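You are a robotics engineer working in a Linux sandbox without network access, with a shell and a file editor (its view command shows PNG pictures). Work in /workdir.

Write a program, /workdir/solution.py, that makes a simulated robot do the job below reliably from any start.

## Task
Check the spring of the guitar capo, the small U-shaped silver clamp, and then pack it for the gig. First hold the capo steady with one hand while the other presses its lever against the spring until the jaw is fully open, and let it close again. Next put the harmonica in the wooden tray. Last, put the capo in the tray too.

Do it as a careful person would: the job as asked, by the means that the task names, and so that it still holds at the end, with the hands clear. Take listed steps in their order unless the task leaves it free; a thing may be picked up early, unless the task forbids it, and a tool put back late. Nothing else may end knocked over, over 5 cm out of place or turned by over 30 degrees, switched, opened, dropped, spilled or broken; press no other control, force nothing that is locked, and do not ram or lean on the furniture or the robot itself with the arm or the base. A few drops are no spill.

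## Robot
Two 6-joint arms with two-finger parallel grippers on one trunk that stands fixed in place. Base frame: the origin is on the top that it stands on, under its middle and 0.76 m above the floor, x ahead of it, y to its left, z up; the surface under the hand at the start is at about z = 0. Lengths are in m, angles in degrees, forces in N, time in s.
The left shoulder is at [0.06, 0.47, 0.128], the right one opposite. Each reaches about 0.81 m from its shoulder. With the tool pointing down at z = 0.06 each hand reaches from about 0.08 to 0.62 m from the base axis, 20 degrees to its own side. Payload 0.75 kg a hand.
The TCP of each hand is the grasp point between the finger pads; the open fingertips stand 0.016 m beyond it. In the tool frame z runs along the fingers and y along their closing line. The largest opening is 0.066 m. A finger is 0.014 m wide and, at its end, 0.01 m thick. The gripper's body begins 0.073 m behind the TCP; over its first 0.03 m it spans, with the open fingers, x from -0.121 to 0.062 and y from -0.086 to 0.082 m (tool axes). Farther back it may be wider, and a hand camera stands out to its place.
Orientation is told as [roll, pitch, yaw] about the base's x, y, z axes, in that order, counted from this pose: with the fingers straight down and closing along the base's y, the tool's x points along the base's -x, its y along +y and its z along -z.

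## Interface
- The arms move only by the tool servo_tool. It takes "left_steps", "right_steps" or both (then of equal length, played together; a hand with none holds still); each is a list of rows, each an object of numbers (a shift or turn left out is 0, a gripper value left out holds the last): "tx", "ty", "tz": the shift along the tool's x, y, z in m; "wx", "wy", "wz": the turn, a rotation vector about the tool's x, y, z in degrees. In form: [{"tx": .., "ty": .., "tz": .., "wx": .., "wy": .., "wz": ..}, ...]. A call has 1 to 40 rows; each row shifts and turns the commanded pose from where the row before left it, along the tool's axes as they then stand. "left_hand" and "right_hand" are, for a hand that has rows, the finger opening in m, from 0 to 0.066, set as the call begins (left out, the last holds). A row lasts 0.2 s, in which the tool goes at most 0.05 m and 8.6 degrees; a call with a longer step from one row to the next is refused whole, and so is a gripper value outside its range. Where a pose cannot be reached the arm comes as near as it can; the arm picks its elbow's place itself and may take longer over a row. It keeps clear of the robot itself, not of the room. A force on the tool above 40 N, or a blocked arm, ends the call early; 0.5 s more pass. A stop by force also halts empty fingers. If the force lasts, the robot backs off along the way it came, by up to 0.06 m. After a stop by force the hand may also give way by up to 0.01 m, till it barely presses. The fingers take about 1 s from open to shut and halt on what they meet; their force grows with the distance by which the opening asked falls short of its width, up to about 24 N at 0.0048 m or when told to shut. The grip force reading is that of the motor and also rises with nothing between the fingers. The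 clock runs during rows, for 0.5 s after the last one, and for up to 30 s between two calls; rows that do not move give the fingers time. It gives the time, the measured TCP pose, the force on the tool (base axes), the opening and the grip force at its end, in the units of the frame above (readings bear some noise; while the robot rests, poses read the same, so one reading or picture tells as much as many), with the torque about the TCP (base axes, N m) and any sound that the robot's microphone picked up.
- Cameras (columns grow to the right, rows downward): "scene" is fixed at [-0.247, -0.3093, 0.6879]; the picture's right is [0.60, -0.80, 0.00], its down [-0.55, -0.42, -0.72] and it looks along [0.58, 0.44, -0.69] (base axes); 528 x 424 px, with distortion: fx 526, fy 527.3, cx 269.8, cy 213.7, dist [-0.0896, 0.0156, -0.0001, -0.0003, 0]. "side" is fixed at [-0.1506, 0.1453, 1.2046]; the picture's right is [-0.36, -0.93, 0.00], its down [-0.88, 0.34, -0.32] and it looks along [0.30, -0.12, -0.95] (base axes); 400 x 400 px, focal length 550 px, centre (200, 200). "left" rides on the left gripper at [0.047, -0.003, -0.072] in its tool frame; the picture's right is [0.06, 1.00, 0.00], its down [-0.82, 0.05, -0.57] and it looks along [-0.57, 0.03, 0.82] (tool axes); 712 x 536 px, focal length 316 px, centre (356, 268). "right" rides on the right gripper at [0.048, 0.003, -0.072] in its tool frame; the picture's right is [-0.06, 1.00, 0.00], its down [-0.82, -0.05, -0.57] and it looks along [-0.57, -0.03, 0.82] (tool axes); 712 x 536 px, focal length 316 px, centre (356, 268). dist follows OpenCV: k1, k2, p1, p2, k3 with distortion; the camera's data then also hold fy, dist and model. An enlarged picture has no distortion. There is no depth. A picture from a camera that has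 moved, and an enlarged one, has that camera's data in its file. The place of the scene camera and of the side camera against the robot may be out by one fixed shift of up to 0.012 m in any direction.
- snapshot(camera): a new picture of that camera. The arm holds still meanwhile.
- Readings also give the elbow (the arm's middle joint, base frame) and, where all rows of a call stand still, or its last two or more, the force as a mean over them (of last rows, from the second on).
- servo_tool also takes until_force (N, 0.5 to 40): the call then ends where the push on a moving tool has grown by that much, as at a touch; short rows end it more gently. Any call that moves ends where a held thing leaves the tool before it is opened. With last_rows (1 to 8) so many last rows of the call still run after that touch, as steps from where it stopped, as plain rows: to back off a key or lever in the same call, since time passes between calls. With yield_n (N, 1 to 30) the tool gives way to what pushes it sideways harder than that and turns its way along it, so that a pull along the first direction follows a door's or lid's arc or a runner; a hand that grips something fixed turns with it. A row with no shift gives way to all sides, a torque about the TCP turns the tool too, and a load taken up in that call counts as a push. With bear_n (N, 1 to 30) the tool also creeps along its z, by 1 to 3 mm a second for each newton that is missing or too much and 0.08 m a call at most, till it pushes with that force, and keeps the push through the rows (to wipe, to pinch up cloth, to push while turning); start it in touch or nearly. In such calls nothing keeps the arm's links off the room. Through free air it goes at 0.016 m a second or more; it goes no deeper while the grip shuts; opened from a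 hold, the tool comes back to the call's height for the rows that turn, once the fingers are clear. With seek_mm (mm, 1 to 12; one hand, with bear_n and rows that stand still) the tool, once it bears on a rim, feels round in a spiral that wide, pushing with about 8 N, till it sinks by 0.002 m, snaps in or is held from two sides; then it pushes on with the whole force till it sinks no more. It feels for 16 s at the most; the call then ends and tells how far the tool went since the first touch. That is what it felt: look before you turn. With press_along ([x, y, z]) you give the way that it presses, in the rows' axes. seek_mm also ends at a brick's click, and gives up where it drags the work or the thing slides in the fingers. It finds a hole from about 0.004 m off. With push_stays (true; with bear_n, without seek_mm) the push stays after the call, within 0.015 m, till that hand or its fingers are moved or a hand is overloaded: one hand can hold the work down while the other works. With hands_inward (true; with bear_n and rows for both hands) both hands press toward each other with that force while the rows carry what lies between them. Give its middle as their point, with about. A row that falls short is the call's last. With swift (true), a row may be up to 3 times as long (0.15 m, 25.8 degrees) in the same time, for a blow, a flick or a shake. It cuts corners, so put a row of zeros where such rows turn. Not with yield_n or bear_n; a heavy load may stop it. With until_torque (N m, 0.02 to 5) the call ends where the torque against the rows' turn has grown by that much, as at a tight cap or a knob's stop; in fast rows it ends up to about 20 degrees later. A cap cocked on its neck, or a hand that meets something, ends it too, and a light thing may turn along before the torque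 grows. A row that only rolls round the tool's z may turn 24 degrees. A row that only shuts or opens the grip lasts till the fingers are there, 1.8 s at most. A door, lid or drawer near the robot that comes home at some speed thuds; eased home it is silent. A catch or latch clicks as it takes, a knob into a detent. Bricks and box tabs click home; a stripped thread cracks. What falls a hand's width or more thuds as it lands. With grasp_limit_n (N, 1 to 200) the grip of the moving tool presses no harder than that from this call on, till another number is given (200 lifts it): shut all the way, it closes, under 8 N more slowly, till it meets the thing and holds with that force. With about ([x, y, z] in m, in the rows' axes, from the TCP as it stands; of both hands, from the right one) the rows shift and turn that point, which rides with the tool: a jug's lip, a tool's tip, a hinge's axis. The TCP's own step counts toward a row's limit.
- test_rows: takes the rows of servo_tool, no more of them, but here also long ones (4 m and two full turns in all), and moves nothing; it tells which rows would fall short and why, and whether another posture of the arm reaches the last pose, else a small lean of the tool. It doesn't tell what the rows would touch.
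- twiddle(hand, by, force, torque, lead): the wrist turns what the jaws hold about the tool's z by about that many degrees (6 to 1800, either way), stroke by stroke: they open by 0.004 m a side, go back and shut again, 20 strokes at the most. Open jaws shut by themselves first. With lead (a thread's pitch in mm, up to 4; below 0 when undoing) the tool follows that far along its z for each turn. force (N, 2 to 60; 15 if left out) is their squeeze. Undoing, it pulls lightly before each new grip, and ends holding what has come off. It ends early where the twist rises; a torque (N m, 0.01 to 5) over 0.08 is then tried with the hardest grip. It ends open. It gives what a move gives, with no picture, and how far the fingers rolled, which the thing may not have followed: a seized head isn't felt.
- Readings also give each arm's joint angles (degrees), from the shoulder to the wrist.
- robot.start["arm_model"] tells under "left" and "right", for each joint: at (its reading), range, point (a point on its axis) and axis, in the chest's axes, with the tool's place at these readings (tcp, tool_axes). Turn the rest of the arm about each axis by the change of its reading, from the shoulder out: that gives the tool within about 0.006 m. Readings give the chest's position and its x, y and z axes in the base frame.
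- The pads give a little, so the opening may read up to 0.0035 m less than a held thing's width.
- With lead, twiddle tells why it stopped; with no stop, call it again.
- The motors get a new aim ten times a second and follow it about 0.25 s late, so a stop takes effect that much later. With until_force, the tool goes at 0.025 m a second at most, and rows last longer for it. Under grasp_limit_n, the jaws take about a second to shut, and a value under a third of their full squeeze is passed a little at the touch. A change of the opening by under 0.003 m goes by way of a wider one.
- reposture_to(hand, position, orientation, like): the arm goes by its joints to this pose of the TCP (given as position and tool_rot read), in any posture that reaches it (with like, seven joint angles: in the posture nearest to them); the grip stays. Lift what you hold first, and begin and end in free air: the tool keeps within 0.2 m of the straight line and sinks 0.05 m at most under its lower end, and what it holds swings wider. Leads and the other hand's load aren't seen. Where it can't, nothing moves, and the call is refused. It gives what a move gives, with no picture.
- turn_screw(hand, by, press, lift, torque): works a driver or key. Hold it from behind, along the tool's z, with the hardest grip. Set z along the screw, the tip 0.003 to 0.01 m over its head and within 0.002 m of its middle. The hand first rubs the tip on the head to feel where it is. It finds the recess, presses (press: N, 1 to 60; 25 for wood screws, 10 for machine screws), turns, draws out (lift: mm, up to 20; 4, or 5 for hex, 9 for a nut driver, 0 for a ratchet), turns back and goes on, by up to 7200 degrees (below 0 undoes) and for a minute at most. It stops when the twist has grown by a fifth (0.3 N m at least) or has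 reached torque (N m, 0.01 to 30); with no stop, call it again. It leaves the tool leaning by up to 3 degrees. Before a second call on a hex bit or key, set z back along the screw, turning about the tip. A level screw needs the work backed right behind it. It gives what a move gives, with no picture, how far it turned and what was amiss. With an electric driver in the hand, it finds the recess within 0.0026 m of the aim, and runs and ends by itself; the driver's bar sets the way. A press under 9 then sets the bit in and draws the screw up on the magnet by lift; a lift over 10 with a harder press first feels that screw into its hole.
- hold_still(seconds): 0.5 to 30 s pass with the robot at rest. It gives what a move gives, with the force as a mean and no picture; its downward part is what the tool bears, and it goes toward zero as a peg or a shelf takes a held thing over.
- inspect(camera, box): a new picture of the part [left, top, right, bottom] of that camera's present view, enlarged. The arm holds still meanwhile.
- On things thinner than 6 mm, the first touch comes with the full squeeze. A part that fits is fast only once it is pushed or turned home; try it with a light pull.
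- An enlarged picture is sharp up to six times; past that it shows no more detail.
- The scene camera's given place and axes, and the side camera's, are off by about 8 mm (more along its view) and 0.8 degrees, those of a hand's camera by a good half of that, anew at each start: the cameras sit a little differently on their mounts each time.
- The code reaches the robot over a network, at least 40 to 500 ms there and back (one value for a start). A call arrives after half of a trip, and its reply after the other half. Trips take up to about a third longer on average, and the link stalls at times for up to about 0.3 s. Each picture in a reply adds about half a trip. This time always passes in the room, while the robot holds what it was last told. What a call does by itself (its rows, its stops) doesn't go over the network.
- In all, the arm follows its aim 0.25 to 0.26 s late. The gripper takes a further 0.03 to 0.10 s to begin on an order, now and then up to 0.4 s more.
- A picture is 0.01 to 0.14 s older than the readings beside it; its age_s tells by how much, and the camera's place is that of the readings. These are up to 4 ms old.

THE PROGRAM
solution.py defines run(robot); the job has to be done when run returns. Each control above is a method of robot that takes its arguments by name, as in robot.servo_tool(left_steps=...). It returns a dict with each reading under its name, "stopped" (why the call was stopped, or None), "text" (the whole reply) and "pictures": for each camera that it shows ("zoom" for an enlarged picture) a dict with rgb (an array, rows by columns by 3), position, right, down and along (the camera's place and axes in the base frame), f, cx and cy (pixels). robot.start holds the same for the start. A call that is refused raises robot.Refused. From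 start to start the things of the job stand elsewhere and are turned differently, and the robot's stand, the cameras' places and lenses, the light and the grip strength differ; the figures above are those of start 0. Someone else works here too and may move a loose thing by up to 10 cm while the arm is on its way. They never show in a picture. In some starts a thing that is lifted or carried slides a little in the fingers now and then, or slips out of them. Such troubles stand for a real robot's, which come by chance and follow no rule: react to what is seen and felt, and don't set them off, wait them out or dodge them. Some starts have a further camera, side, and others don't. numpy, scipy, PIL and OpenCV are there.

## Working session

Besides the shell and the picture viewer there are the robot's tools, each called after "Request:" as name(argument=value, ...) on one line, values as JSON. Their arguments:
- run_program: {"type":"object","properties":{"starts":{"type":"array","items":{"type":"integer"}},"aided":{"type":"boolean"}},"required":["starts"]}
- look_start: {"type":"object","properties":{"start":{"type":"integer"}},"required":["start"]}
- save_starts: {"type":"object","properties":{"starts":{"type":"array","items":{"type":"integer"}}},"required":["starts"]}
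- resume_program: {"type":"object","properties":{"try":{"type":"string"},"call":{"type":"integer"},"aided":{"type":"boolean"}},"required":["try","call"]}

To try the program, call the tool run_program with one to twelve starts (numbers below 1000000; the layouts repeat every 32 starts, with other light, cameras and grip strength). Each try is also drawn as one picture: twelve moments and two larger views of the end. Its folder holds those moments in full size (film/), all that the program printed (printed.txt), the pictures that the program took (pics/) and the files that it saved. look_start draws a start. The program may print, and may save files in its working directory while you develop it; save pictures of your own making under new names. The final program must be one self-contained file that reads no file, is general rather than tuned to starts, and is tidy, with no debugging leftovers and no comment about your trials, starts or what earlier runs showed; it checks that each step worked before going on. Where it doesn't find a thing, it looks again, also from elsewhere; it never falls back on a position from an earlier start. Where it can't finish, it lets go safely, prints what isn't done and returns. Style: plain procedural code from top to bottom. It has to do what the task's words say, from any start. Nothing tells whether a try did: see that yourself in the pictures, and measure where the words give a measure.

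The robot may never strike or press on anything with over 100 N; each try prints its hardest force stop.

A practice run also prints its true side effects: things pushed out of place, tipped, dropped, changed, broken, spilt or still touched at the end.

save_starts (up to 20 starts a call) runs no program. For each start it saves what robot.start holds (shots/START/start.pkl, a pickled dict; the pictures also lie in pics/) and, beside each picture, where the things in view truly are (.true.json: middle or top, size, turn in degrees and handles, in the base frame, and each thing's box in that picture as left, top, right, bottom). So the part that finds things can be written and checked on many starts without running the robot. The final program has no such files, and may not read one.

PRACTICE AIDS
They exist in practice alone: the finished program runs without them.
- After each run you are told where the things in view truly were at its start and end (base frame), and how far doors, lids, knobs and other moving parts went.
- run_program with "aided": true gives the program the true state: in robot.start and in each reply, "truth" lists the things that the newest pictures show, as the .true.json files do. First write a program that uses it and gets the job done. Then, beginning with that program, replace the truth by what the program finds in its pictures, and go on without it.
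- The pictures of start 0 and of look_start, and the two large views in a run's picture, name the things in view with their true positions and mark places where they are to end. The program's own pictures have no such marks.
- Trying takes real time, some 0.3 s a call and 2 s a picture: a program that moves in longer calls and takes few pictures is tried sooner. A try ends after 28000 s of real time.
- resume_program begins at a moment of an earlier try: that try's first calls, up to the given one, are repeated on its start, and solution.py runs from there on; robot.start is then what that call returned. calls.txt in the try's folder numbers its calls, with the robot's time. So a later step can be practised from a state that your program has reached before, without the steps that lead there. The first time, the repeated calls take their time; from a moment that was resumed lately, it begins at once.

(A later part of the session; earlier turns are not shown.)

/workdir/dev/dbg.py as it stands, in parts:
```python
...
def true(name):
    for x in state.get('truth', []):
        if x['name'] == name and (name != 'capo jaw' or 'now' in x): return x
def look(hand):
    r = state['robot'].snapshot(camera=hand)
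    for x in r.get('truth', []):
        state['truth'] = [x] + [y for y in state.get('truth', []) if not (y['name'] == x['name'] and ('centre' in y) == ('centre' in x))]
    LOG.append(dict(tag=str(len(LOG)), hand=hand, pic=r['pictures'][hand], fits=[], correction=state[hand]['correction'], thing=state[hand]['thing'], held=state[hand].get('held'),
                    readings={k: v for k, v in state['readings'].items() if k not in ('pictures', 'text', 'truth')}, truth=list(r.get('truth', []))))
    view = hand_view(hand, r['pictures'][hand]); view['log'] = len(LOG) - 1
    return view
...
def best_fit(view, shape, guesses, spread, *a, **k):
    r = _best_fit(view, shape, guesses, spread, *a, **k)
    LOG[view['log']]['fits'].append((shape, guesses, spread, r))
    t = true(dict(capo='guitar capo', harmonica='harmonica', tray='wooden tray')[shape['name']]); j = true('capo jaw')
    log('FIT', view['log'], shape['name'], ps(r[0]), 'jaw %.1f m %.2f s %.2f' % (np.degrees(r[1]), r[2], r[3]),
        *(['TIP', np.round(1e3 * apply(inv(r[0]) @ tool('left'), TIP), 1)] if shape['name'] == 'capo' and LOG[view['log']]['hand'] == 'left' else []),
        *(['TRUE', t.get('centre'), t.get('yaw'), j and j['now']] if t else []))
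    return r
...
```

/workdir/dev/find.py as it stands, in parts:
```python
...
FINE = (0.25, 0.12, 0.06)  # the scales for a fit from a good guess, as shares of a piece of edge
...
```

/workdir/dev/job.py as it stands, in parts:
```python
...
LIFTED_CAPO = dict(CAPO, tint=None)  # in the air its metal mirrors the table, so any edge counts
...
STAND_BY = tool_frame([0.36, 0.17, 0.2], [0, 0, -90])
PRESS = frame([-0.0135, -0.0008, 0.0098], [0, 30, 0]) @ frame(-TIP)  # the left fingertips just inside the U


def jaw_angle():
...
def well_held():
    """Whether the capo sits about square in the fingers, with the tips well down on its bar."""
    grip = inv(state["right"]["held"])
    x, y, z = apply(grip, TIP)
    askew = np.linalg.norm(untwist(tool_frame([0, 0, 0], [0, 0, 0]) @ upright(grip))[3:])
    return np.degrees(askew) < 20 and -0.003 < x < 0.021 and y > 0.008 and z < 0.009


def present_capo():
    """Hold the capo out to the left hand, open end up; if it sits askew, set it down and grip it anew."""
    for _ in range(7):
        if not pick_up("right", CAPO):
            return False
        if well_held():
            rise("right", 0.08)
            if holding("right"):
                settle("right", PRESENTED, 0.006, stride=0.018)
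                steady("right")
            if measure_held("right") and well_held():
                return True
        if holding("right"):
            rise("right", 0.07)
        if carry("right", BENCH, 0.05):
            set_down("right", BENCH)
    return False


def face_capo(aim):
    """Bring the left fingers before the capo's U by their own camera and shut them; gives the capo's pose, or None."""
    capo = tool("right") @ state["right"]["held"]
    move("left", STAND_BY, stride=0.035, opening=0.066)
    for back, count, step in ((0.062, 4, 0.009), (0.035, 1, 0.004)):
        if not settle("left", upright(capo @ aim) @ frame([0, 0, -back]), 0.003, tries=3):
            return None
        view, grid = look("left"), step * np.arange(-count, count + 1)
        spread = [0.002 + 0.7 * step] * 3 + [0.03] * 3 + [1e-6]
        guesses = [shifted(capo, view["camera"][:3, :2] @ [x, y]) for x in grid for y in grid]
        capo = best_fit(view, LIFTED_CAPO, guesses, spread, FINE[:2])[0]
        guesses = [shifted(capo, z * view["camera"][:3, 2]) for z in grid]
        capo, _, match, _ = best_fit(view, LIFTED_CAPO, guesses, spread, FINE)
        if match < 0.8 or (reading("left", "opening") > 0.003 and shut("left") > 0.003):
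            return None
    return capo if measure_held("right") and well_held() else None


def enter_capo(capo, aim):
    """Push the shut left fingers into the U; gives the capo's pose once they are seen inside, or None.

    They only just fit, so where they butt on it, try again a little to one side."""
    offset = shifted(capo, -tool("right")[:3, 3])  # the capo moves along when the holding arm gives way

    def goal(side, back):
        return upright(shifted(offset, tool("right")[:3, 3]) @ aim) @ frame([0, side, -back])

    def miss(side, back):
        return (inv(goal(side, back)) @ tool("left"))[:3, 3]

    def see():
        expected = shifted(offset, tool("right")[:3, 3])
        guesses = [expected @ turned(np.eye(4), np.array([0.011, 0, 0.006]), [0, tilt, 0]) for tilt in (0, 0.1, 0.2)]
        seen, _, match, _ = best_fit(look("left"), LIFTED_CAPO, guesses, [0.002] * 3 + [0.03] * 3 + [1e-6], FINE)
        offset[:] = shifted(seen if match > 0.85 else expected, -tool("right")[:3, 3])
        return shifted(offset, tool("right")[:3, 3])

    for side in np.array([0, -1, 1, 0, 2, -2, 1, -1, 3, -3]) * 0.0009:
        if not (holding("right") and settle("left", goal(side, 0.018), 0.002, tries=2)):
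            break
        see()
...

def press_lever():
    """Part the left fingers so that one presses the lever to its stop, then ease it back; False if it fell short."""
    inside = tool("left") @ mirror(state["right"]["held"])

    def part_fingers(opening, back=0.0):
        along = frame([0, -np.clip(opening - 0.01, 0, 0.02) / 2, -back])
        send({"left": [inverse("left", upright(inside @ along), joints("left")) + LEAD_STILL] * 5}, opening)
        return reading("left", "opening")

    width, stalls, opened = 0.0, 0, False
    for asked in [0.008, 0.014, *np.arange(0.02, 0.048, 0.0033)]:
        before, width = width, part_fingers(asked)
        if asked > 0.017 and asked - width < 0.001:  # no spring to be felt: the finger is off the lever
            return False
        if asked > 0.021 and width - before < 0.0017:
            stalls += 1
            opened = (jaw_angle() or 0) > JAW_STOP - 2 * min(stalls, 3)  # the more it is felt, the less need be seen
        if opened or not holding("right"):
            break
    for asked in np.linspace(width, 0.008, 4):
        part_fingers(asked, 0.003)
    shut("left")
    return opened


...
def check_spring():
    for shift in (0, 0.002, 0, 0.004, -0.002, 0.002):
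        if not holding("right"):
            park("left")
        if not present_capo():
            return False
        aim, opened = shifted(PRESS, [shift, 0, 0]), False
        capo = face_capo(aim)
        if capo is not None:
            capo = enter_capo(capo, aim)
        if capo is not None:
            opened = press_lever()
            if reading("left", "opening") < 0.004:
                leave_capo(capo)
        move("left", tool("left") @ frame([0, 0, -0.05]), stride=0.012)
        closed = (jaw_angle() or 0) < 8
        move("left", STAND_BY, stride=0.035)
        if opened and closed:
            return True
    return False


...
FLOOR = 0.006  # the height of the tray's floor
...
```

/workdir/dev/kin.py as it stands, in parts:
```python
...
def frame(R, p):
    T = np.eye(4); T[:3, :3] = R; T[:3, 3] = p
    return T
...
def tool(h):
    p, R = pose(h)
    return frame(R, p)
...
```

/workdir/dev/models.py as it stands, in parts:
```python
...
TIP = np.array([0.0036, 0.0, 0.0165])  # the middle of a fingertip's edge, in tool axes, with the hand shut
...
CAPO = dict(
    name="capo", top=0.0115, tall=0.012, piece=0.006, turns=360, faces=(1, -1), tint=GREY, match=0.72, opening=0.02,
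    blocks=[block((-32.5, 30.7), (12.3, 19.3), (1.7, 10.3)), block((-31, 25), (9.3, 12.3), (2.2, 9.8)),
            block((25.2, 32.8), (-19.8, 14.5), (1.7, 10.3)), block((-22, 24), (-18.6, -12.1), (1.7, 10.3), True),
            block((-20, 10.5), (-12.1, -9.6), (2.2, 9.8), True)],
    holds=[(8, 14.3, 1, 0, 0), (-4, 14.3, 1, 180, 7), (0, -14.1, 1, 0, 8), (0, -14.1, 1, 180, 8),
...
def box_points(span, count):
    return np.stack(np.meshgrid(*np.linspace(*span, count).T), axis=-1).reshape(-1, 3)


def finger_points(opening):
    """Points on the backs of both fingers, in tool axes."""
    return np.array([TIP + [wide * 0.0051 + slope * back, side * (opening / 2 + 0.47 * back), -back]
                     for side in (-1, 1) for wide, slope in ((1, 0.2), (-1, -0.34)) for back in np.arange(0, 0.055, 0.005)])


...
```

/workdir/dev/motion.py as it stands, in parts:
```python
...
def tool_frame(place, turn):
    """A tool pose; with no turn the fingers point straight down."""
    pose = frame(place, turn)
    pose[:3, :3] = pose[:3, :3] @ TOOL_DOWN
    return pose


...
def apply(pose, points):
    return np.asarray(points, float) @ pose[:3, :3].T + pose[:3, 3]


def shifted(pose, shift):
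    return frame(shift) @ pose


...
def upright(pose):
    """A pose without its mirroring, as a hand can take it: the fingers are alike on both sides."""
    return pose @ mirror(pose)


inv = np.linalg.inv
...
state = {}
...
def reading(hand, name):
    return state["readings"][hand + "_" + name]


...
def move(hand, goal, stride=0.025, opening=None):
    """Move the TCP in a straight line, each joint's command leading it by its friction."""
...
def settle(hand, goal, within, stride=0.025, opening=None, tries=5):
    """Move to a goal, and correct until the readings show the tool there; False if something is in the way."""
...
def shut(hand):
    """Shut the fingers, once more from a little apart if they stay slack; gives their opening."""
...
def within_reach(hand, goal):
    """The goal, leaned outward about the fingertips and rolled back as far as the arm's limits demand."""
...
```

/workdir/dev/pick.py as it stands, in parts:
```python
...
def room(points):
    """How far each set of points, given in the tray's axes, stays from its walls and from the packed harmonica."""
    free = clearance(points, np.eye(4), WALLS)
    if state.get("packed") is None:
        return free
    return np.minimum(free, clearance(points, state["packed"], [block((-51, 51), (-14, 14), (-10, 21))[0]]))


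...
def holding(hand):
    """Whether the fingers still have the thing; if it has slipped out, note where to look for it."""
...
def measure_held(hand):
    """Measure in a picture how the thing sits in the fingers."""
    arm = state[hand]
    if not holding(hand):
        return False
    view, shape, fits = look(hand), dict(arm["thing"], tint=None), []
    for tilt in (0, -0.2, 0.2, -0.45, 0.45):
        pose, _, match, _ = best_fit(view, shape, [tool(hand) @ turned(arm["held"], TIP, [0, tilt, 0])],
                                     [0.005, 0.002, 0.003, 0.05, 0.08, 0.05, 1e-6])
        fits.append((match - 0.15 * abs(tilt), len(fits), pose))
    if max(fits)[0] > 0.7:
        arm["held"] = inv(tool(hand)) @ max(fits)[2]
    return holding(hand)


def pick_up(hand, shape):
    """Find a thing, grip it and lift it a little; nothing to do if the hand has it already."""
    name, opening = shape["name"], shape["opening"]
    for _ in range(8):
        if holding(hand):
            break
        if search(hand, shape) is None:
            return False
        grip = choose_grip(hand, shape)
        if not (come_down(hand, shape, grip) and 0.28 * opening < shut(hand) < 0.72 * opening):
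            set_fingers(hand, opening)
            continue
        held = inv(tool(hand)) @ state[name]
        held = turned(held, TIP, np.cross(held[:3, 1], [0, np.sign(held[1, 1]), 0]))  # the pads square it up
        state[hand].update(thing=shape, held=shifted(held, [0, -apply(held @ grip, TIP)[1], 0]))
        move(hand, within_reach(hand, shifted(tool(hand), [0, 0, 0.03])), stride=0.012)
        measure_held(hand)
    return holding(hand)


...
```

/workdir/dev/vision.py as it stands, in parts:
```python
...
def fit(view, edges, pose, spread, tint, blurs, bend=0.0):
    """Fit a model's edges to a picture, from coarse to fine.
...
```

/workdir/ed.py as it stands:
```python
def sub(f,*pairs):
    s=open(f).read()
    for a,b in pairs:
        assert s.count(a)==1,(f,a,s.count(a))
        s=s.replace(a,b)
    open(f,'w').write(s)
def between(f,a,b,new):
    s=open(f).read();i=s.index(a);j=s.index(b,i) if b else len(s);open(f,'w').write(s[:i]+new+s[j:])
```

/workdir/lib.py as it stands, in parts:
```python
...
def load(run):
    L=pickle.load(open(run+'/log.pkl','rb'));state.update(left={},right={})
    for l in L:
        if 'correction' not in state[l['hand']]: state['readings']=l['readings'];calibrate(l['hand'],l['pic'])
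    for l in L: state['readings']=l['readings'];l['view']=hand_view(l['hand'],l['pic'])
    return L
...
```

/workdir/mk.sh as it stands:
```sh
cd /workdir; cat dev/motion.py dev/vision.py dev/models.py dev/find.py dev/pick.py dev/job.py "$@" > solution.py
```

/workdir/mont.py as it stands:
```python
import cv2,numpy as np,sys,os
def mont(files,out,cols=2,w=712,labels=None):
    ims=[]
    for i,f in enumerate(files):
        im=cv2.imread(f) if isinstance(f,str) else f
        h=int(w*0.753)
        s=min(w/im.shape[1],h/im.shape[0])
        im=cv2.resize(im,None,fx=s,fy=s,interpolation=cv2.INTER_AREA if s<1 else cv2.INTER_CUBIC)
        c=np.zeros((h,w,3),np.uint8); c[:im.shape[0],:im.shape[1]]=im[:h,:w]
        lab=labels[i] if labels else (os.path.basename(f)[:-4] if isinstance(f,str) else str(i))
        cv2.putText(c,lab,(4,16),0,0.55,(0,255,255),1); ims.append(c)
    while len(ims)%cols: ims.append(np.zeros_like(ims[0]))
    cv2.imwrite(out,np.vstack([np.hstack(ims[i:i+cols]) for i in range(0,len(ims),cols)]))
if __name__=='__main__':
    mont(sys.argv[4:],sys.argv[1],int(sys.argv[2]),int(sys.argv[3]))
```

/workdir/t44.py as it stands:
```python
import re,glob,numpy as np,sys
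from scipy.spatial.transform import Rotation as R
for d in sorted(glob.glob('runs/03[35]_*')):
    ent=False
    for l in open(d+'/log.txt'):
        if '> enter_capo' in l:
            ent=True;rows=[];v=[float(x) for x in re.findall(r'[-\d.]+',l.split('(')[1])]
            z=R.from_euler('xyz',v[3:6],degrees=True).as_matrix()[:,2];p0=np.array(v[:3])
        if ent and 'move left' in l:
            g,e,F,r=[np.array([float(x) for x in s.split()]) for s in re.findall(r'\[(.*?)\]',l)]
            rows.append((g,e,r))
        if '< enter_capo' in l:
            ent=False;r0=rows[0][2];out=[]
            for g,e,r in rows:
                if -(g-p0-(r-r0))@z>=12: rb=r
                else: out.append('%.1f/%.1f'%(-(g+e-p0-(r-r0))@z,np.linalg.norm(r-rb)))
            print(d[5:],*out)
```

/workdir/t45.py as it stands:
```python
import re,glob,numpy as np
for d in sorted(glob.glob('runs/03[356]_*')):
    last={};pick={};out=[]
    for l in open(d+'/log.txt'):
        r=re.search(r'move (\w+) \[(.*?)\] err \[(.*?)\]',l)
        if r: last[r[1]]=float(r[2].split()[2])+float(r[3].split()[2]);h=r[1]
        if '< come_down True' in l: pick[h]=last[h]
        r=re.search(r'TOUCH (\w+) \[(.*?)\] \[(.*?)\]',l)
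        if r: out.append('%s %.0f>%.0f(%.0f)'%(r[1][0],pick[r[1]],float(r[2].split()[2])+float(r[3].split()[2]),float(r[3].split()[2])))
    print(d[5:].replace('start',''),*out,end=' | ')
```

```bash
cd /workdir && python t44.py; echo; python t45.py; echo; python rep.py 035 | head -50
```

```text
033_start10 -0.0/0.8 0.0/0.7
033_start12 12.7/10.2 12.7/8.7 12.8/8.1 12.3/9.1 10.8/8.3 8.1/5.1 10.4/8.2 -0.1/0.3 -0.4/0.4
033_start14 1.8/1.0 -0.3/0.9
033_start15 9.0/7.8 -0.4/0.2 -1.2/0.3 -1.5/0.7
033_start16 12.4/7.4 8.5/6.8 3.6/0.5 -0.5/1.0
033_start19 -0.5/0.1 -1.1/0.2
033_start20 10.4/7.3 8.0/4.9 5.7/3.8 8.4/5.3 8.3/4.6 5.9/3.1 8.0/5.6 1.9/0.1 0.0/0.2
033_start21 8.8/7.7 7.3/6.1 1.4/0.2 0.4/0.5
035_start12 13.1/10.6 0.9/0.4 0.3/0.6
035_start22 2.6/1.3 0.3/1.1
035_start25 9.7/7.4 8.5/5.7 9.0/4.8 2.8/0.2 0.3/0.3
035_start26 -1.0/0.1 -0.3/0.2
035_start27 4.4/3.1 2.0/4.7
035_start28 12.4/7.9 10.6/7.5 0.5/0.8 0.8/1.0
035_start29 9.9/6.7 9.5/7.6 1.3/0.3 0.1/0.6
035_start30 1.5/1.3 -0.9/1.1
035_start31 8.4/6.7 7.3/4.7 6.8/4.5 7.4/5.0 5.8/3.8 1.1/6.2
035_start31 9.1/5.5 5.8/4.4 7.0/4.0 6.0/3.3 0.4/0.2 -0.3/0.3
035_start6 2.1/1.4 0.6/1.3

033_10 l 24>32(-7) r 18>26(-8) | 033_12 r 18>24(-5) | 033_14 l 26>33(-9) r 18>27(-10) | 033_15 l 24>29(-11) r 17>25(-5) | 033_16 l 25>32(-5) r 14>19(-12) | 033_19 l 24>34(-10) r 16>25(-9) | 033_20 l 23>32(-12) r 19>26(-9) | 033_21 l 26>36(-5) r 16>21(-8) | 035_12 l 24>33(-8) r 18>28(-8) | 035_22 l 23>31(-10) r 15>21(-13) | 035_25 l 22>30(-13) r 15>23(-11) | 035_26 l 26>36(-6) r 17>26(-10) | 035_27 l 24>32(-9) r 16>25(-6) | 035_28 l 23>29(-8) r 17>28(-8) | 035_29 l 22>31(-8) r 16>26(-8) | 035_30 l 22>27(-11) r 16>23(-11) | 035_31 l 24>32(-10) r 18>34(-12) | 035_6 r 10>16(-19) l 25>37(-8) r 13>21(-26) | 036_26 l 26>35(-6) r 17>25(-10) | 036_27 l 26>34(-11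) r 16>16(-12) | 036_31 r 18>16(-14) | 036_38 l 21>26(-11) r 11>20(-9) r 24>19(-10) | 036_6 l 23>30(-8) r 11>20(-17) r 18>34(-3) | 036_63 l 24>30(-11) r 18>31(-8) | 
runs/035_start6 | t 389.5 search 6 downF 0 enter 1 enterF 0 trayF 0 setdown 4 seenF 0 jaw ['24.4', '0.09']
   m t:.01 .49 .62 c:.60 .65 .66 h:.73 .78 .83 | in tray (-16.5 0.1 31.8) (60.3 -28.1 9.8)
   press first 3.9 max 19.7/29.9 last 7.5/8.0  held x/z/tilt 15/20/-8 9/25/-14 12/19/-7 13/19/-8 14/19/-8 4/27/-2 3/28/-2 6/32/-4 14/20/-10 14/18/-10 17/21/-31 18/21/-33
runs/035_start12 | t 325.0 search 4 downF 0 enter 1 enterF 0 trayF 0 setdown 2 seenF 0 jaw ['28.6', '2.58']
   m t:.41 .76 .84 c:.52 .83 .84 h:.56 .66 .68 | in tray (-24.2 5.0 32.7) (40.1 -30.5 1.9)
   press first 4.0 max 20.0/29.9 last 3.8/8.0  held x/z/tilt 11/18/-1 9/21/-6 10/21/-8 -2/25/0 -3/25/1 -4/26/1 8/20/-6 8/21/-3
runs/035_start22 | t 282.9 search 4 downF 0 enter 1 enterF 0 trayF 0 setdown 2 seenF 0 jaw ['25.0', '-0.1']
   m t:.85 .85 .86 c:.81 .82 .83 h:.72 .73 .75 | in tray (-23.2 -4.3 32.6) (45.4 -27.2 -0.6)
   press first 2.6 max 18.7/29.9 last 2.4/8.0  held x/z/tilt 15/18/-8 14/19/-6 15/19/-5 4/25/-1 6/25/-1 5/26/-2 13/18/-6 14/18/-6
runs/035_start25 | t 277.3 search 4 downF 0 enter 1 enterF 0 trayF 0 setdown 2 seenF 0 jaw ['26.8', '1.43']
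   m t:.81 .83 .87 c:.77 .83 .84 h:.73 .77 .77 | in tray (-29.3 7.4 32.5) (49.7 -25.5 0.8)
   press first 3.6 max 20.1/29.9 last 4.4/8.0  held x/z/tilt 11/20/-2 12/18/-2 12/19/-2 2/24/1 2/25/2 2/28/-0 10/18/1 12/19/-0
runs/035_start26 | t 319.1 search 5 downF 1 enter 1 enterF 0 trayF 0 setdown 2 seenF 0 jaw ['24.5', '1.20']
   m t:.59 .82 .82 c:.81 .86 .86 h:.19 .23 .43 | in tray (-44.2 -1.2 32.9) (47.6 -27.3 11.5)
   press first 4.4 max 21.1/29.9 last 4.1/8.0  held x/z/tilt 11/19/-2 11/20/-0 11/19/-0 -2/27/-0 -3/26/-0 -3/27/0 11/19/-6 12/20/-6
runs/035_start27 | t 285.2 search 4 downF 0 enter 1 enterF 0 trayF 0 setdown 2 seenF 0 jaw ['25.1', '0.87']
   m t:.62 .78 .87 c:.79 .80 .81 h:.81 .82 .84 | in tray (-22.4 11.4 33.2) (56.8 -19.1 1.4)
   press first 4.3 max 19.2/26.6 last 4.5/8.0  held x/z/tilt 11/19/-2 13/20/4 8/22/7 -3/26/2 -2/25/2 -2/26/1 10/19/1 11/19/-1
runs/035_start28 | t 300.2 search 4 downF 0 enter 1 enterF 0 trayF 0 setdown 2 seenF 0 jaw ['27.9', '2.36']
   m t:.00 .48 .84 c:.80 .87 .89 h:.70 .79 .87 | in tray (-22.3 -2.3 32.7) (45.4 -21.1 0.9)
   press first 3.8 max 19.2/26.6 last 7.6/8.0  held x/z/tilt 12/18/-1 12/19/-3 12/19/-4 4/24/-2 4/23/-2 4/23/-2 12/21/-4 10/24/-2
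runs/035_start29 | t 339.4 search 5 downF 1 enter 1 enterF 0 trayF 0 setdown 2 seenF 0 jaw ['24.5', '0.65']
   m t:.33 .66 .67 c:.11 .69 .80 h:.66 .71 .80 | in tray (-16.2 -1.7 32.1) (55.2 -37.6 1.4)
   press first 4.3 max 19.0/26.6 last 4.2/8.2  held x/z/tilt 12/17/-2 12/18/-2 12/18/-2 4/25/-3 5/25/-3 4/25/-3 11/20/-2 13/20/-7
runs/035_start30 | t 262.2 search 4 downF 0 enter 1 enterF 0 trayF 0 setdown 2 seenF 0 jaw ['24.8', '1.23']
   m t:.87 .87 .88 c:.85 .86 .87 h:.61 .66 .76 | in tray (-27.6 -4.3 33.2) (46.8 -37.1 10.8)
   press first 4.4 max 20.6/29.9 last 4.5/8.0  held x/z/tilt 12/17/-1 13/17/-2 13/17/-2 -4/24/-0 -4/24/0 -4/24/0 13/17/-3 14/17/-4
runs/035_start31 | t 461.9 search 6 downF 2 enter 2 enterF 0 trayF 0 setdown 2 seenF 0 jaw ['6.89', '24.9', '3.19']
   m t:.27 .48 .74 c:.77 .78 .79 h:.23 .63 .68 | in tray (-25.7 13.3 32.6) (37.0 -35.9 1.0)
   press first 4.0 max 23.1/23.3 last 15.7/20.0   press first 3.2 max 19.9/29.9 last 3.8/8.0  held x/z/tilt 13/18/-4 12/20/-6 12/22/-9 7/19/8 7/19/9 -4/26/2 -2/26/2 -3/30/-0 4/23/16 5/29/13
```

```bash
cd /workdir && sed -n '/> present_capo/,/< check_spring/p' runs/035_start31/log.txt | grep -v FIT | cut -c1-170 | sed -n '20,130p'
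```

```text
  54.0     < measure_held True held (13.2 14.3 18.4 | -179.3 -4.0 179.9)
  54.0    < pick_up True
  57.1    move right [ 343 -111   80] err [-0.2 -1.   0. ] 0.0 F [ 0  0 -9] open 0.009 R 
  67.3    move right [410 -60 130] err [0.9 0.1 0.4] 0.4 F [13  7 -6] open 0.009 R 
  68.7    > measure_held right
  68.7    < measure_held True held (12.0 15.2 20.4 | -178.5 -5.9 -179.3)
  68.7   < present_capo True
  68.7   > face_capo (-24.9 -1.0 -2.7 | 0.0 30.0 0.0)
  75.6    move left [360 170 200] err [ 0.2  0.3 -5.3] 0.9 F [-11  11  -6] open 0.0659 R [1.  0.5 0.7]
  82.0    move left [398  38 161] err [ 1.4 -0.3 -0.1] 0.3 F [12 -7 -6] open 0.0659 R [1.1 0.7 1.4]
  93.2    fingers left 0.0000 0.0002 19.1
  95.2    move left [378  13 156] err [ 0.2 -0.3 -0.5] 0.3 F [13 -8 -7] open 0.0002 R [0.8 1.1 2.4]
  98.3    move left [378  -6 157] err [-1.7  0.3 -0.3] 0.3 F [-10  10   4] open 0.0002 R [0.8 1.1 2.5]
  98.3    > measure_held right
  98.3    < measure_held True held (12.3 15.1 21.5 | -179.5 -8.8 -179.1)
  98.3   < face_capo (382.4 -37.5 134.6 | 9.0 63.7 -81.1)
  98.3   > enter_capo (379.8 -24.2 155.6 | 134.9 84.4 45.8)
 101.9    move left [379  -6 157] err [ 1.   0.  -0.4] 0.2 F [-11   7   4] open 0.0002 R [0.8 1.1 2.7]
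 103.5    move left [379  -6 157] err [-0.2 -0.1 -1.1] 0.3 F [ 4 -4 -4] open 0.0002 R [0.8 1.1 2.7]
 105.5    move left [380 -24 156] err [4.4 3.5 0.5] 0.1 F [-9 17  3] open 0.0002 R [ 5.7 -3.5  2.5]
 107.1    move left [385 -11 157] err [-3.1 -4.4 -0.8] 0.2 F [ 11 -12  -6] open 0.0002 R [ 1.9 -0.1  2.3]
 108.8    move left [381  -7 157] err [ 0.5  0.5 -0.3] 0.3 F [ 12 -10  -6] open 0.0002 R [1.8 0.  2.4]
 110.8    move left [382 -25 156] err [1.7 3.7 0.8] 0.4 F [-9 16  3] open 0.0002 R [ 5.2 -3.2  2.4]
 112.5    move left [383 -11 157] err [-2.9 -4.5 -0.8] 0.7 F [ 11 -12  -6] open 0.0002 R [ 1.9 -0.5  2.1]
 114.1    move left [380  -8 156] err [ 0.9  0.8 -0.3] 0.4 F [ 10 -12  -6] open 0.0002 R [ 1.8 -0.4  2.2]
 115.8    move left [380  -8 157] err [-1.1  0.6  0.8] 0.3 F [12 -8 -7] open 0.0002 R [ 1.7 -0.3  2.3]
 117.5    move left [379  -8 157] err [-1.3 -0.3  1.5] 0.3 F [-11   8   2] open 0.0002 R [ 1.6 -0.2  2.3]
 119.1    move left [379  -8 157] err [0.6 0.4 0.4] 0.1 F [-3  2  2] open 0.0002 R [ 1.5 -0.1  2.4]
 121.2    move left [380 -25 155] err [4.6 3.4 1.3] 0.8 F [-10  16   2] open 0.0002 R [ 4.9 -3.1  2.5]
 122.8    move left [384 -10 157] err [-2.4 -4.  -0.9] 0.4 F [ 11 -11  -5] open 0.0002 R [ 1.7 -0.4  2.5]
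 124.4    move left [380  -8 157] err [ 1.2  0.3 -0.1] 0.3 F [ 11 -12  -6] open 0.0002 R [ 1.6 -0.3  2.6]
 126.1    move left [380  -8 157] err [-0.6 -0.1 -0.1] 0.4 F [ 13 -10  -6] open 0.0002 R [ 1.5 -0.2  2.6]
 128.1    move left [380 -25 156] err [2.1 3.3 1. ] 0.3 F [-9 15  3] open 0.0002 R [ 5.2 -3.6  2.2]
 129.8    move left [386 -11 157] err [-2.1 -3.2 -1.8] 0.2 F [ 10 -12  -6] open 0.0002 R [ 1.7 -0.4  2.5]
 131.4    move left [382  -8 157] err [0.6 0.2 1.3] 0.2 F [ 11 -11  -6] open 0.0002 R [ 1.6 -0.3  2.6]
 133.0    move left [382  -8 157] err [-1.1 -0.5  1.6] 0.6 F [ 4 -2  5] open 0.0002 R [ 1.5 -0.2  2.6]
 134.7    move left [382  -8 157] err [-2.5  0.  -2.1] 0.6 F [-10   8   2] open 0.0002 R [ 1.4 -0.1  2.7]
 136.3    move left [382  -7 157] err [ 0.5  0.3 -2.2] 0.6 F [ 1 -2 -8] open 0.0002 R [1.3 0.  2.8]
 138.4    move left [382 -25 156] err [1.1 2.9 0.8] 0.4 F [-10  16   3] open 0.0002 R [ 4.1 -2.5  2.8]
 140.0    move left [385 -28 156] err [ 1.  -0.5  2. ] 0.3 F [-12  16   3] open 0.0002 R [ 5.9 -4.1  2.5]
 140.0   < enter_capo True
 140.0   > press_lever
 141.8    fingers left 0.0080 0.004 0.0
 143.6    fingers left 0.0140 0.0095 0.2
 145.5    fingers left 0.0200 0.0157 0.0
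 147.3    fingers left 0.0233 0.0231 0.0
 147.3   < press_lever False
 150.1   move left [375  18 158] err [-0.2 -1.  -1.1] 0.3 F [ 11 -10  -5] open 0.0238 R [ 2.1 -0.6  2.4]
 150.1   > jaw_angle
 150.1   < jaw_angle 6.8943
 158.1   move left [360 170 200] err [-0.3  1.6  0. ] 0.5 F [ 13 -12   6] open 0.0238 R [ 1.6 -0.1  2.9]
 158.1   > present_capo
 158.1    > pick_up right capo
 158.1    < pick_up True
 159.7    move right [410 -60 130] err [-1.7  0.8  0.4] 0.2 F [5 1 3] open 0.0092 R 
 161.1    > measure_held right
 161.1    < measure_held True held (7.4 14.8 19.2 | -179.9 8.3 -178.8)
 161.1   < present_capo True
 161.1   > face_capo (-22.9 -1.0 -2.7 | 0.0 30.0 0.0)
 164.2    fingers left 0.0660 0.0658 0.0
 164.2    move left [360 170 200] err [ 0.3  0.2 -2. ] 0.1 F [-11  11  -7] open 0.0658 R [-1.9  0.8  0.7]
 169.6    move left [394  26 179] err [ 0.9 -0.3  0.4] 0.3 F [14 -9 -3] open 0.0658 R [-2.   0.8  1.3]
 182.1    fingers left 0.0000 0.0 17.6
 183.9    move left [375  -2 165] err [-0.3 -0.1 -0.2] 0.4 F [ 4 -1  4] open 0.0 R [-2.5  1.   2.1]
 187.1    move left [376 -20 162] err [-1.4  0.2 -0.5] 0.3 F [-9 12  0] open 0.0 R [-2.5  1.   2.3]
 187.1    > measure_held right
 187.1    < measure_held True held (7.3 14.4 18.7 | 180.0 8.6 -179.1)
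 187.1   < face_capo (379.3 -42.8 133.8 | 21.4 81.7 -67.7)
 187.1   > enter_capo (377.0 -37.1 156.0 | 172.0 67.6 83.7)
 190.7    move left [376 -20 163] err [ 0.8 -0.6 -1.4] 0.2 F [-10  10   0] open 0.0 R [-2.6  1.   2.4]
 192.3    move left [376 -20 163] err [-1.1 -0.1 -3. ] 0.6 F [ 8 -9 -5] open 0.0 R [-2.6  1.   2.5]
 193.9    move left [376 -20 163] err [1.1 0.4 0.3] 0.3 F [ 7 -8 -4] open 0.0 R [-2.6  1.1  2.7]
 195.6    move left [376 -20 163] err [0.2 0.5 2. ] 0.2 F [ 13 -11  -4] open 0.0 R [-2.6  1.2  2.8]
 197.9    move left [377 -37 157] err [2.9 3.2 5. ] 0.9 F [-9 16  4] open 0.0 R [ 1.1 -2.8  1.9]
 199.6    move left [381 -24 162] err [-1.7 -3.7 -4.5] 0.7 F [ 11 -13  -5] open 0.0 R [-1.7  0.   2.3]
 201.3    move left [378 -21 163] err [ 0.1  0.4 -0.1] 0.4 F [ 12 -13  -4] open 0.0 R [-1.8  0.2  2.4]
 203.4    move left [379 -38 156] err [1.3 2.2 3.2] 0.3 F [-11  16   2] open 0.0 R [ 1.6 -2.5  2. ]
 205.1    move left [380 -24 162] err [-1.3 -2.3 -3.8] 0.3 F [ 12 -14  -4] open 0.0 R [-1.9  0.1  2.2]
 206.8    move left [376 -21 163] err [0.2 0.2 0.5] 0.2 F [ 12 -12  -3] open 0.0 R [-2.   0.3  2.3]
 208.9    move left [377 -38 156] err [1.8 3.3 3.6] 0.7 F [-10  16   2] open 0.0 R [ 0.9 -2.5  2. ]
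 210.6    move left [380 -24 163] err [-1.6 -3.9 -2.8] 0.4 F [ 11 -13  -4] open 0.0 R [-1.8  0.   2.3]
 212.4    move left [377 -21 163] err [ 0.3  0.7 -0. ] 0.4 F [ 11 -13  -4] open 0.0 R [-1.9  0.2  2.4]
 214.5    move left [378 -38 156] err [0.3 3.6 2. ] 0.4 F [-9 16  3] open 0.0 R [ 0.6 -1.9  2.3]
 216.2    move left [381 -23 163] err [-1.1 -3.6 -2.5] 0.3 F [ 10 -14  -4] open 0.0 R [-1.8 -0.1  2.4]
 218.0    move left [379 -22 163] err [-1.3 -0.1 -0. ] 0.2 F [ 11 -12  -4] open 0.0 R [-1.9  0.1  2.5]
 219.7    move left [379 -21 163] err [0.3 0.1 1.4] 0.4 F [ 0  1 -1] open 0.0 R [-2.   0.2  2.7]
 221.9    move left [379 -38 156] err [ 0.1  1.  -0.4] 0.3 F [-9 12  1] open 0.0 R [-2.1  0.3  2.8]
 223.6    move left [379 -38 157] err [ 0.2 -0.2  0.2] 0.2 F [-9 11  1] open 0.0 R [-2.2  0.4  2.9]
 223.6   < enter_capo True
 223.6   > press_lever
 225.4    fingers left 0.0080 0.0032 0.1
 227.2    fingers left 0.0140 0.0086 0.0
 229.1    fingers left 0.0200 0.0138 0.1
 230.9    fingers left 0.0233 0.0164 0.1
 232.7    fingers left 0.0266 0.0189 0.0
 232.7    SOUND heard: thud
 234.5    fingers left 0.0299 0.0199 0.1
 234.5    > jaw_angle
 234.5    < jaw_angle 24.9271
 238.1    fingers left 0.0199 0.014 0.1
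 239.9    fingers left 0.0159 0.0104 0.1
 241.7    fingers left 0.0120 0.0071 0.1
 244.2    fingers left 0.0080 0.0038 0.2
 246.6    fingers left 0.0000 0.0 19.5
 246.6   < press_lever True
 246.6   > leave_capo (379.3 -42.8 133.8 | 21.4 81.7 -67.7)
 249.4    move left [377 -32 184] err [ 0.7  0.1 -0.7] 0.4 F [-1 -2 -8] open 0.0 R [-3.5  2.3  4.4]
 249.4   < leave_capo None
 252.2   move left [376  14 202] err [ 0.8 -0.1  3.2] 0.4 F [ 11 -11  -3] open 0.0 R [-3.1  2.3  4.4]
 252.2   > jaw_angle
 252.2   < jaw_angle 3.1989
```

```bash
cd /workdir && cp -r dev dev_036 && python - <<'EOF'
from ed import *
between('dev/job.py','def face_capo','def press_lever','''def face_capo(aim):
    """Bring the shut left fingers before the capo's U by their own camera; gives the capo's pose, or None."""
    capo = tool("right") @ state["right"]["held"]
    move("left", STAND_BY, stride=0.035, opening=0.066)
    for back, count, step in ((0.062, 4, 0.009), (0.035, 1, 0.004), (0.018, 0, 0)):
        if not settle("left", upright(capo @ aim) @ frame([0, 0, -back]), 0.003 if count else 0.002, tries=3):
            return None
        view, grid = look("left"), step * np.arange(-count, count + 1)
        spread = [0.002 + 0.7 * step] * 3 + [0.03] * 3 + [1e-6]
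        guesses = [shifted(capo, view["camera"][:3, :2] @ [x, y]) for x in grid for y in grid]
        capo = best_fit(view, LIFTED_CAPO, guesses, spread, FINE[:2])[0]
        guesses = [shifted(capo, z * view["camera"][:3, 2]) for z in grid]
        capo, _, match, _ = best_fit(view, LIFTED_CAPO, guesses, spread, FINE)
        if match < 0.8 or (reading("left", "opening") > 0.003 and shut("left") > 0.003):
            return None
    return capo if well_held() else None


def enter_capo(inside, sides, give):
    """Feel the shut left fingers into the U, which they only just fit.

    Where they butt on it, the holding arm gives way; then draw back and try a little to one side."""
    holder = tool("right")[:3, 3]

    def approach(side, back):
        goal = shifted(inside, tool("right")[:3, 3] - holder) @ frame([0, side, -back])
        free = move("left", goal, stride=0.008)
        return np.abs((inv(goal) @ tool("left"))[:3, 3]) if free else np.ones(3)

    for side in sides:
        for _ in range(6):
            miss = approach(side, 0.018)
            if np.all(miss < [0.002, 0.0007, 0.002]):
                break
        rest = tool("right")[:3, 3]
        for back in (0.012, 0.009, 0.006, 0.003, 0, 0):
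            if miss.max() > 0.02 or not holding("right"):
                return False
            miss = approach(side, back)
            if np.linalg.norm(tool("right")[:3, 3] - rest) > give:
                break
            if back == 0 and np.linalg.norm(miss) < 0.0025:
                return True
    return False


''')
sub('dev/job.py',
('''    """Whether the capo sits about square in the fingers, with the tips well down on its bar."""
    grip''','''    """Whether the capo is seen to sit about square in the fingers, with the tips well down on its bar."""
    if not measure_held("right"):
        return False
    grip'''),
('''            if measure_held("right") and well_held():
                return True''','''            if well_held():
                return True'''),
('''    for shift in (0, 0.002, 0, 0.004, -0.002, 0.002):
''','''    for attempt, shift in enumerate((0, 0.002, 0, 0.004, -0.002, 0.002) * 2):
'''),
('''        if capo is not None:
            capo = enter_capo(capo, aim)
        if capo is not None:
''','''        sides = np.roll(SIDES, -4 * attempt)[:4]
        if capo is not None and enter_capo(upright(capo @ aim), sides, 0.0022 + 0.0003 * attempt):
'''),
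('''# the left fingertips just inside the U
''','''# the left fingertips just inside the U
SIDES = np.array([0, -1, 1, 0, 2, -2, 1, -1, 0, 3, -3]) * 0.0009  # the offsets across the U at which to feel for it
'''))
sub('dev/pick.py',
('''    """Measure in a picture how the thing sits in the fingers."""''','''    """Measure in a picture how the thing sits in the fingers; False if it is gone or does not show clearly."""'''),
('''        arm["held"] = inv(tool(hand)) @ max(fits)[2]
    return holding(hand)''','''        arm["held"] = inv(tool(hand)) @ max(fits)[2]
    return max(fits)[0] > 0.7'''),
('''        move(hand, within_reach(hand, shifted(tool(hand), [0, 0, 0.03])), stride=0.012)
        measure_held(hand)
''','''        move(hand, within_reach(hand, shifted(tool(hand), [0, 0, 0.03])), stride=0.012)
'''))
EOF
cat shots/0/pics/*scene.true.json | head -60; ls -la runs/03[56]_*/log.pkl
```

```text
{"time_s": 0.0, "things": [{"name": "guitar capo", "centre": [0.336, -0.143, 0.006], "size": [0.066, 0.039, 0.012], "yaw": -36.0, "tilt": 0, "foot_top_z": [0.0, 0.012], "box": [380, 254, 425, 275]}, {"name": "capo jaw", "centre": [0.328, -0.154, 0.006], "moves": "turns", "axis": [0.0, 0.0, 1.0], "pivot": [0.349, -0.171, 0.006], "now": -0.0, "shut_open": [0.0, 25.0], "box": [393, 269, 420, 280]}, {"name": "harmonica", "centre": [0.209, 0.177, 0.011], "size": [0.102, 0.028, 0.021], "yaw": 50.0, "tilt": 0, "foot_top_z": [0.0, 0.021], "box": [195, 203, 219, 250]}, {"name": "wooden tray", "top": [0.17, 0.03, 0.006], "size": [0.18, 0.11], "yaw": 0.0}, {"name": "patch lead", "centre": [0.258, -0.225, 0.011], "corners": [[0.258, -0.191, 0.012], [0.231, -0.181, 0.018], [0.231, -0.269, 0.018], [0.258, -0.259, 0.012]], "top_z": 0.018, "box": [393, 309, 454, 349]}, {"name": "aa battery",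 "centre": [0.3, 0.0, 0.007], "size": [0.05, 0.014, 0.015], "yaw": 0.0, "tilt": 0, "foot_top_z": [0.0, 0.015], "box": [316, 230, 330, 244]}, {"name": "patch lead plug", "centre": [0.199, -0.181, 0.018], "size": [0.013, 0.013, 0.062], "yaw": -90.0, "tilt": 90, "foot_top_z": [0.012, 0.024], "box": [382, 317, 396, 334]}, {"name": "drive gain knob", "centre": [0.166, -0.148, 0.043], "handles": [[0.166, -0.148, 0.044]], "moves": "turns", "axis": [0.0, 0.0, -1.0], "pivot": [0.166, -0.148, 0.036], "now": 135.0, "shut_open": [0.0, 270.0], "box": [349, 319, 362, 335]}, {"name": "drive tone knob", "centre": [0.166, -0.182, 0.043], "handles": [[0.166, -0.182, 0.044]], "moves": "turns", "axis": [0.0, 0.0, -1.0], "pivot": [0.166, -0.182, 0.036], "now": 135.0, "shut_open": [0.0, 270.0], "box": [370, 331, 383, 347]}, {"name": "patch lead plug", "centre": [0.199, -0.269, 0.018], "size": [0.013, 0.013, 0.062], "yaw": -90.0, "tilt": 90, "foot_top_z": [0.012, 0.024], "box": [436, 347, 451, 366]}, {"name": "wooden tray", "centre": [0.17, 0.03, 0.023], "size": [0.2, 0.13, 0.045], "yaw": 0.0, "tilt": 0, "foot_top_z": [0.0, 0.045], "box": [184, 213, 328, 347]}, {"name": "echo time knob", "centre": [0.166, -0.268, 0.043], "handles": [[0.166, -0.268, 0.044]], "moves": "turns", "axis": [0.0, 0.0, -1.0], "pivot": [0.166, -0.268, 0.036], "now": 135.0, "shut_open": [0.0, 270.0], "box": [425, 364, 441, 381]}, {"name": "echo mix knob", "centre": [0.166, -0.302, 0.043], "handles": [[0.166, -0.302, 0.044]], "moves": "turns", "axis": [0.0, 0.0, -1.0], "pivot": [0.166, -0.302, 0.036], "now": 135.0, "shut_open": [0.0, 270.0], "box": [448, 377, 464, 394]}, {"name": "drive pedal", "centre": [0.13, -0.165, 0.018], "size": [0.066, 0.036, 0.12], "yaw": -90.0, "tilt": 90, "foot_top_z": [0.0, 0.036], "box": [309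, 315, 393, 408]}, {"name": "drive pedal footswitch", "centre": [0.094, -0.165, 0.046], "handles": [[0.094, -0.165, 0.05]], "moves": "slides", "axis": [0.0, 0.0, -1.0], "now": -0.0, "shut_open": [0.0, 0.002], "box": [336, 364, 344, 373]}, {"name": "echo pedal", "centre": [0.13, -0.285, 0.018], "size": [0.066, 0.036, 0.12], "yaw": -90.0, "tilt": 90, "foot_top_z": [0.0, 0.036], "box": [385, 357, 471, 436]}]}-rw-r--r-- 1 agent agent 15845546 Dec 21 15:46 runs/035_start12/log.pkl
-rw-r--r-- 1 agent agent 14543468 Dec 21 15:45 runs/035_start22/log.pkl
-rw-r--r-- 1 agent agent 14419636 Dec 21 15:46 runs/035_start25/log.pkl
-rw-r--r-- 1 agent agent 16573127 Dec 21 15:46 runs/035_start26/log.pkl
-rw-r--r-- 1 agent agent 14920790 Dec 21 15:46 runs/035_start27/log.pkl
-rw-r--r-- 1 agent agent 15859691 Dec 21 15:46 runs/035_start28/log.pkl
-rw-r--r-- 1 agent agent 16166172 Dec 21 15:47 runs/035_start29/log.pkl
-rw-r--r-- 1 agent agent 13716060 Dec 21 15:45 runs/035_start30/log.pkl
-rw-r--r-- 1 agent agent 22263492 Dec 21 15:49 runs/035_start31/log.pkl
-rw-r--r-- 1 agent agent 18032086 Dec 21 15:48 runs/035_start6/log.pkl
-rw-r--r-- 1 agent agent 23601868 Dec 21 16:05 runs/036_start26/log.pkl
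-rw-r--r-- 1 agent agent 33708983 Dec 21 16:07 runs/036_start27/log.pkl
-rw-r--r-- 1 agent agent 39612425 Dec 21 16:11 runs/036_start6/log.pkl
-rw-r--r-- 1 agent agent 14154288 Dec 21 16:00 runs/036_start63/log.pkl
```

```bash
cd /workdir && python - <<'EOF'
from ed import *
sub('dev/pick.py',
('''        move(hand, within_reach(hand, shifted(tool(hand), [0, 0, 0.03])), stride=0.012)
''','''        move(hand, within_reach(hand, shifted(tool(hand), [0, 0, 0.03])), stride=0.012)
        measure_held(hand)
'''))
EOF
cat > t50.py <<'EOF'
exec(open('lib.py').read())
import json
T=[]
for f in sorted(glob.glob('shots/*/pics/*scene.true.json')):
    for x in json.load(open(f))['things']:
        if x['name']=='wooden tray' and 'centre' in x: T.append(x['centre'][:2]+[x['yaw']])
T=np.array(T);print(len(T),T.min(0),T.max(0))
grip=tool_frame([0.012,0.0143,0.001],[0,0,0])@frame(-TIP)
pts=np.vstack([apply(grip,finger_points(0.023))]+[box_points(s,3) for s,_ in CAPO['blocks']])
hg=tool_frame([0,0,0.008],[0,0,0])@frame(-TIP)
hp=np.vstack([apply(hg,finger_points(0.042)),box_points(np.array([[-.051,-.014,0],[.051,.014,.021]]),3)])
shifts=np.mgrid[0.02:0.071:0.002,-0.036:0.037:0.002,FLOOR:1].reshape(3,-1).T
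for yaw in (20,33,40,45,55,70,90):
  for x,y in ((-28,2),(-32,2),(-36,0),(-40,0),(-48,0),(-55,0)):
    H=frame([x/1e3,y/1e3,FLOOR],[0,0,yaw]);state['packed']=None
    rh=room(apply(H,hp));state['packed']=H
    if rh<0.008: continue
    out=[]
    for cy in (0,70,90,110,130):
        m=room(apply(frame(turn=[0,0,cy]),pts)+shifts[:,None]);out.append('%d:%.0f(%.0f,%.0f)'%(cy,m.max()*1e3,*(shifts[m.argmax()][:2]*1e3)))
    print(yaw,x,y,'h %.1f'%(rh*1e3),*out)
EOF
python t50.py
```

```text
31 [ 0.17 -0.02  0.  ] [0.22 0.08 0.  ]
20 -28 2 h 12.2 0:10(46,-28) 70:7(56,-22) 90:7(66,-8) 110:6(62,-14) 130:5(54,-16)
20 -32 2 h 8.3 0:10(48,-26) 70:9(54,-20) 90:9(64,-8) 110:7(60,-14) 130:6(58,-14)
33 -28 2 h 12.4 0:13(44,-24) 70:9(54,-10) 90:9(64,-16) 110:9(58,-12) 130:10(54,-10)
33 -32 2 h 10.6 0:14(44,-22) 70:10(52,-10) 90:11(62,6) 110:10(58,-10) 130:11(52,-10)
40 -28 2 h 12.5 0:15(44,-22) 70:9(54,-20) 90:10(62,10) 110:10(54,-10) 130:12(52,-8)
40 -32 2 h 12.5 0:15(42,-22) 70:11(52,-6) 90:12(60,10) 110:11(56,-8) 130:13(50,-8)
40 -36 0 h 8.9 0:16(42,-20) 70:12(50,-8) 90:13(58,8) 110:12(56,-8) 130:13(50,-6)
45 -28 2 h 10.0 0:15(42,-22) 70:10(52,-20) 90:12(60,-14) 110:11(56,-8) 130:13(50,-6)
45 -32 2 h 10.0 0:17(42,-20) 70:11(52,-18) 90:12(60,-12) 110:12(54,-8) 130:15(50,-6)
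45 -36 0 h 11.0 0:17(40,-20) 70:12(50,-4) 90:14(58,10) 110:13(54,-8) 130:15(48,-6)
55 -36 0 h 8.2 0:19(38,-18) 70:15(46,-14) 90:16(56,-10) 110:15(52,-4) 130:17(48,-4)
55 -40 0 h 8.2 0:21(38,-16) 70:16(46,-14) 90:16(54,-8) 110:16(52,-4) 130:19(46,-2)
```

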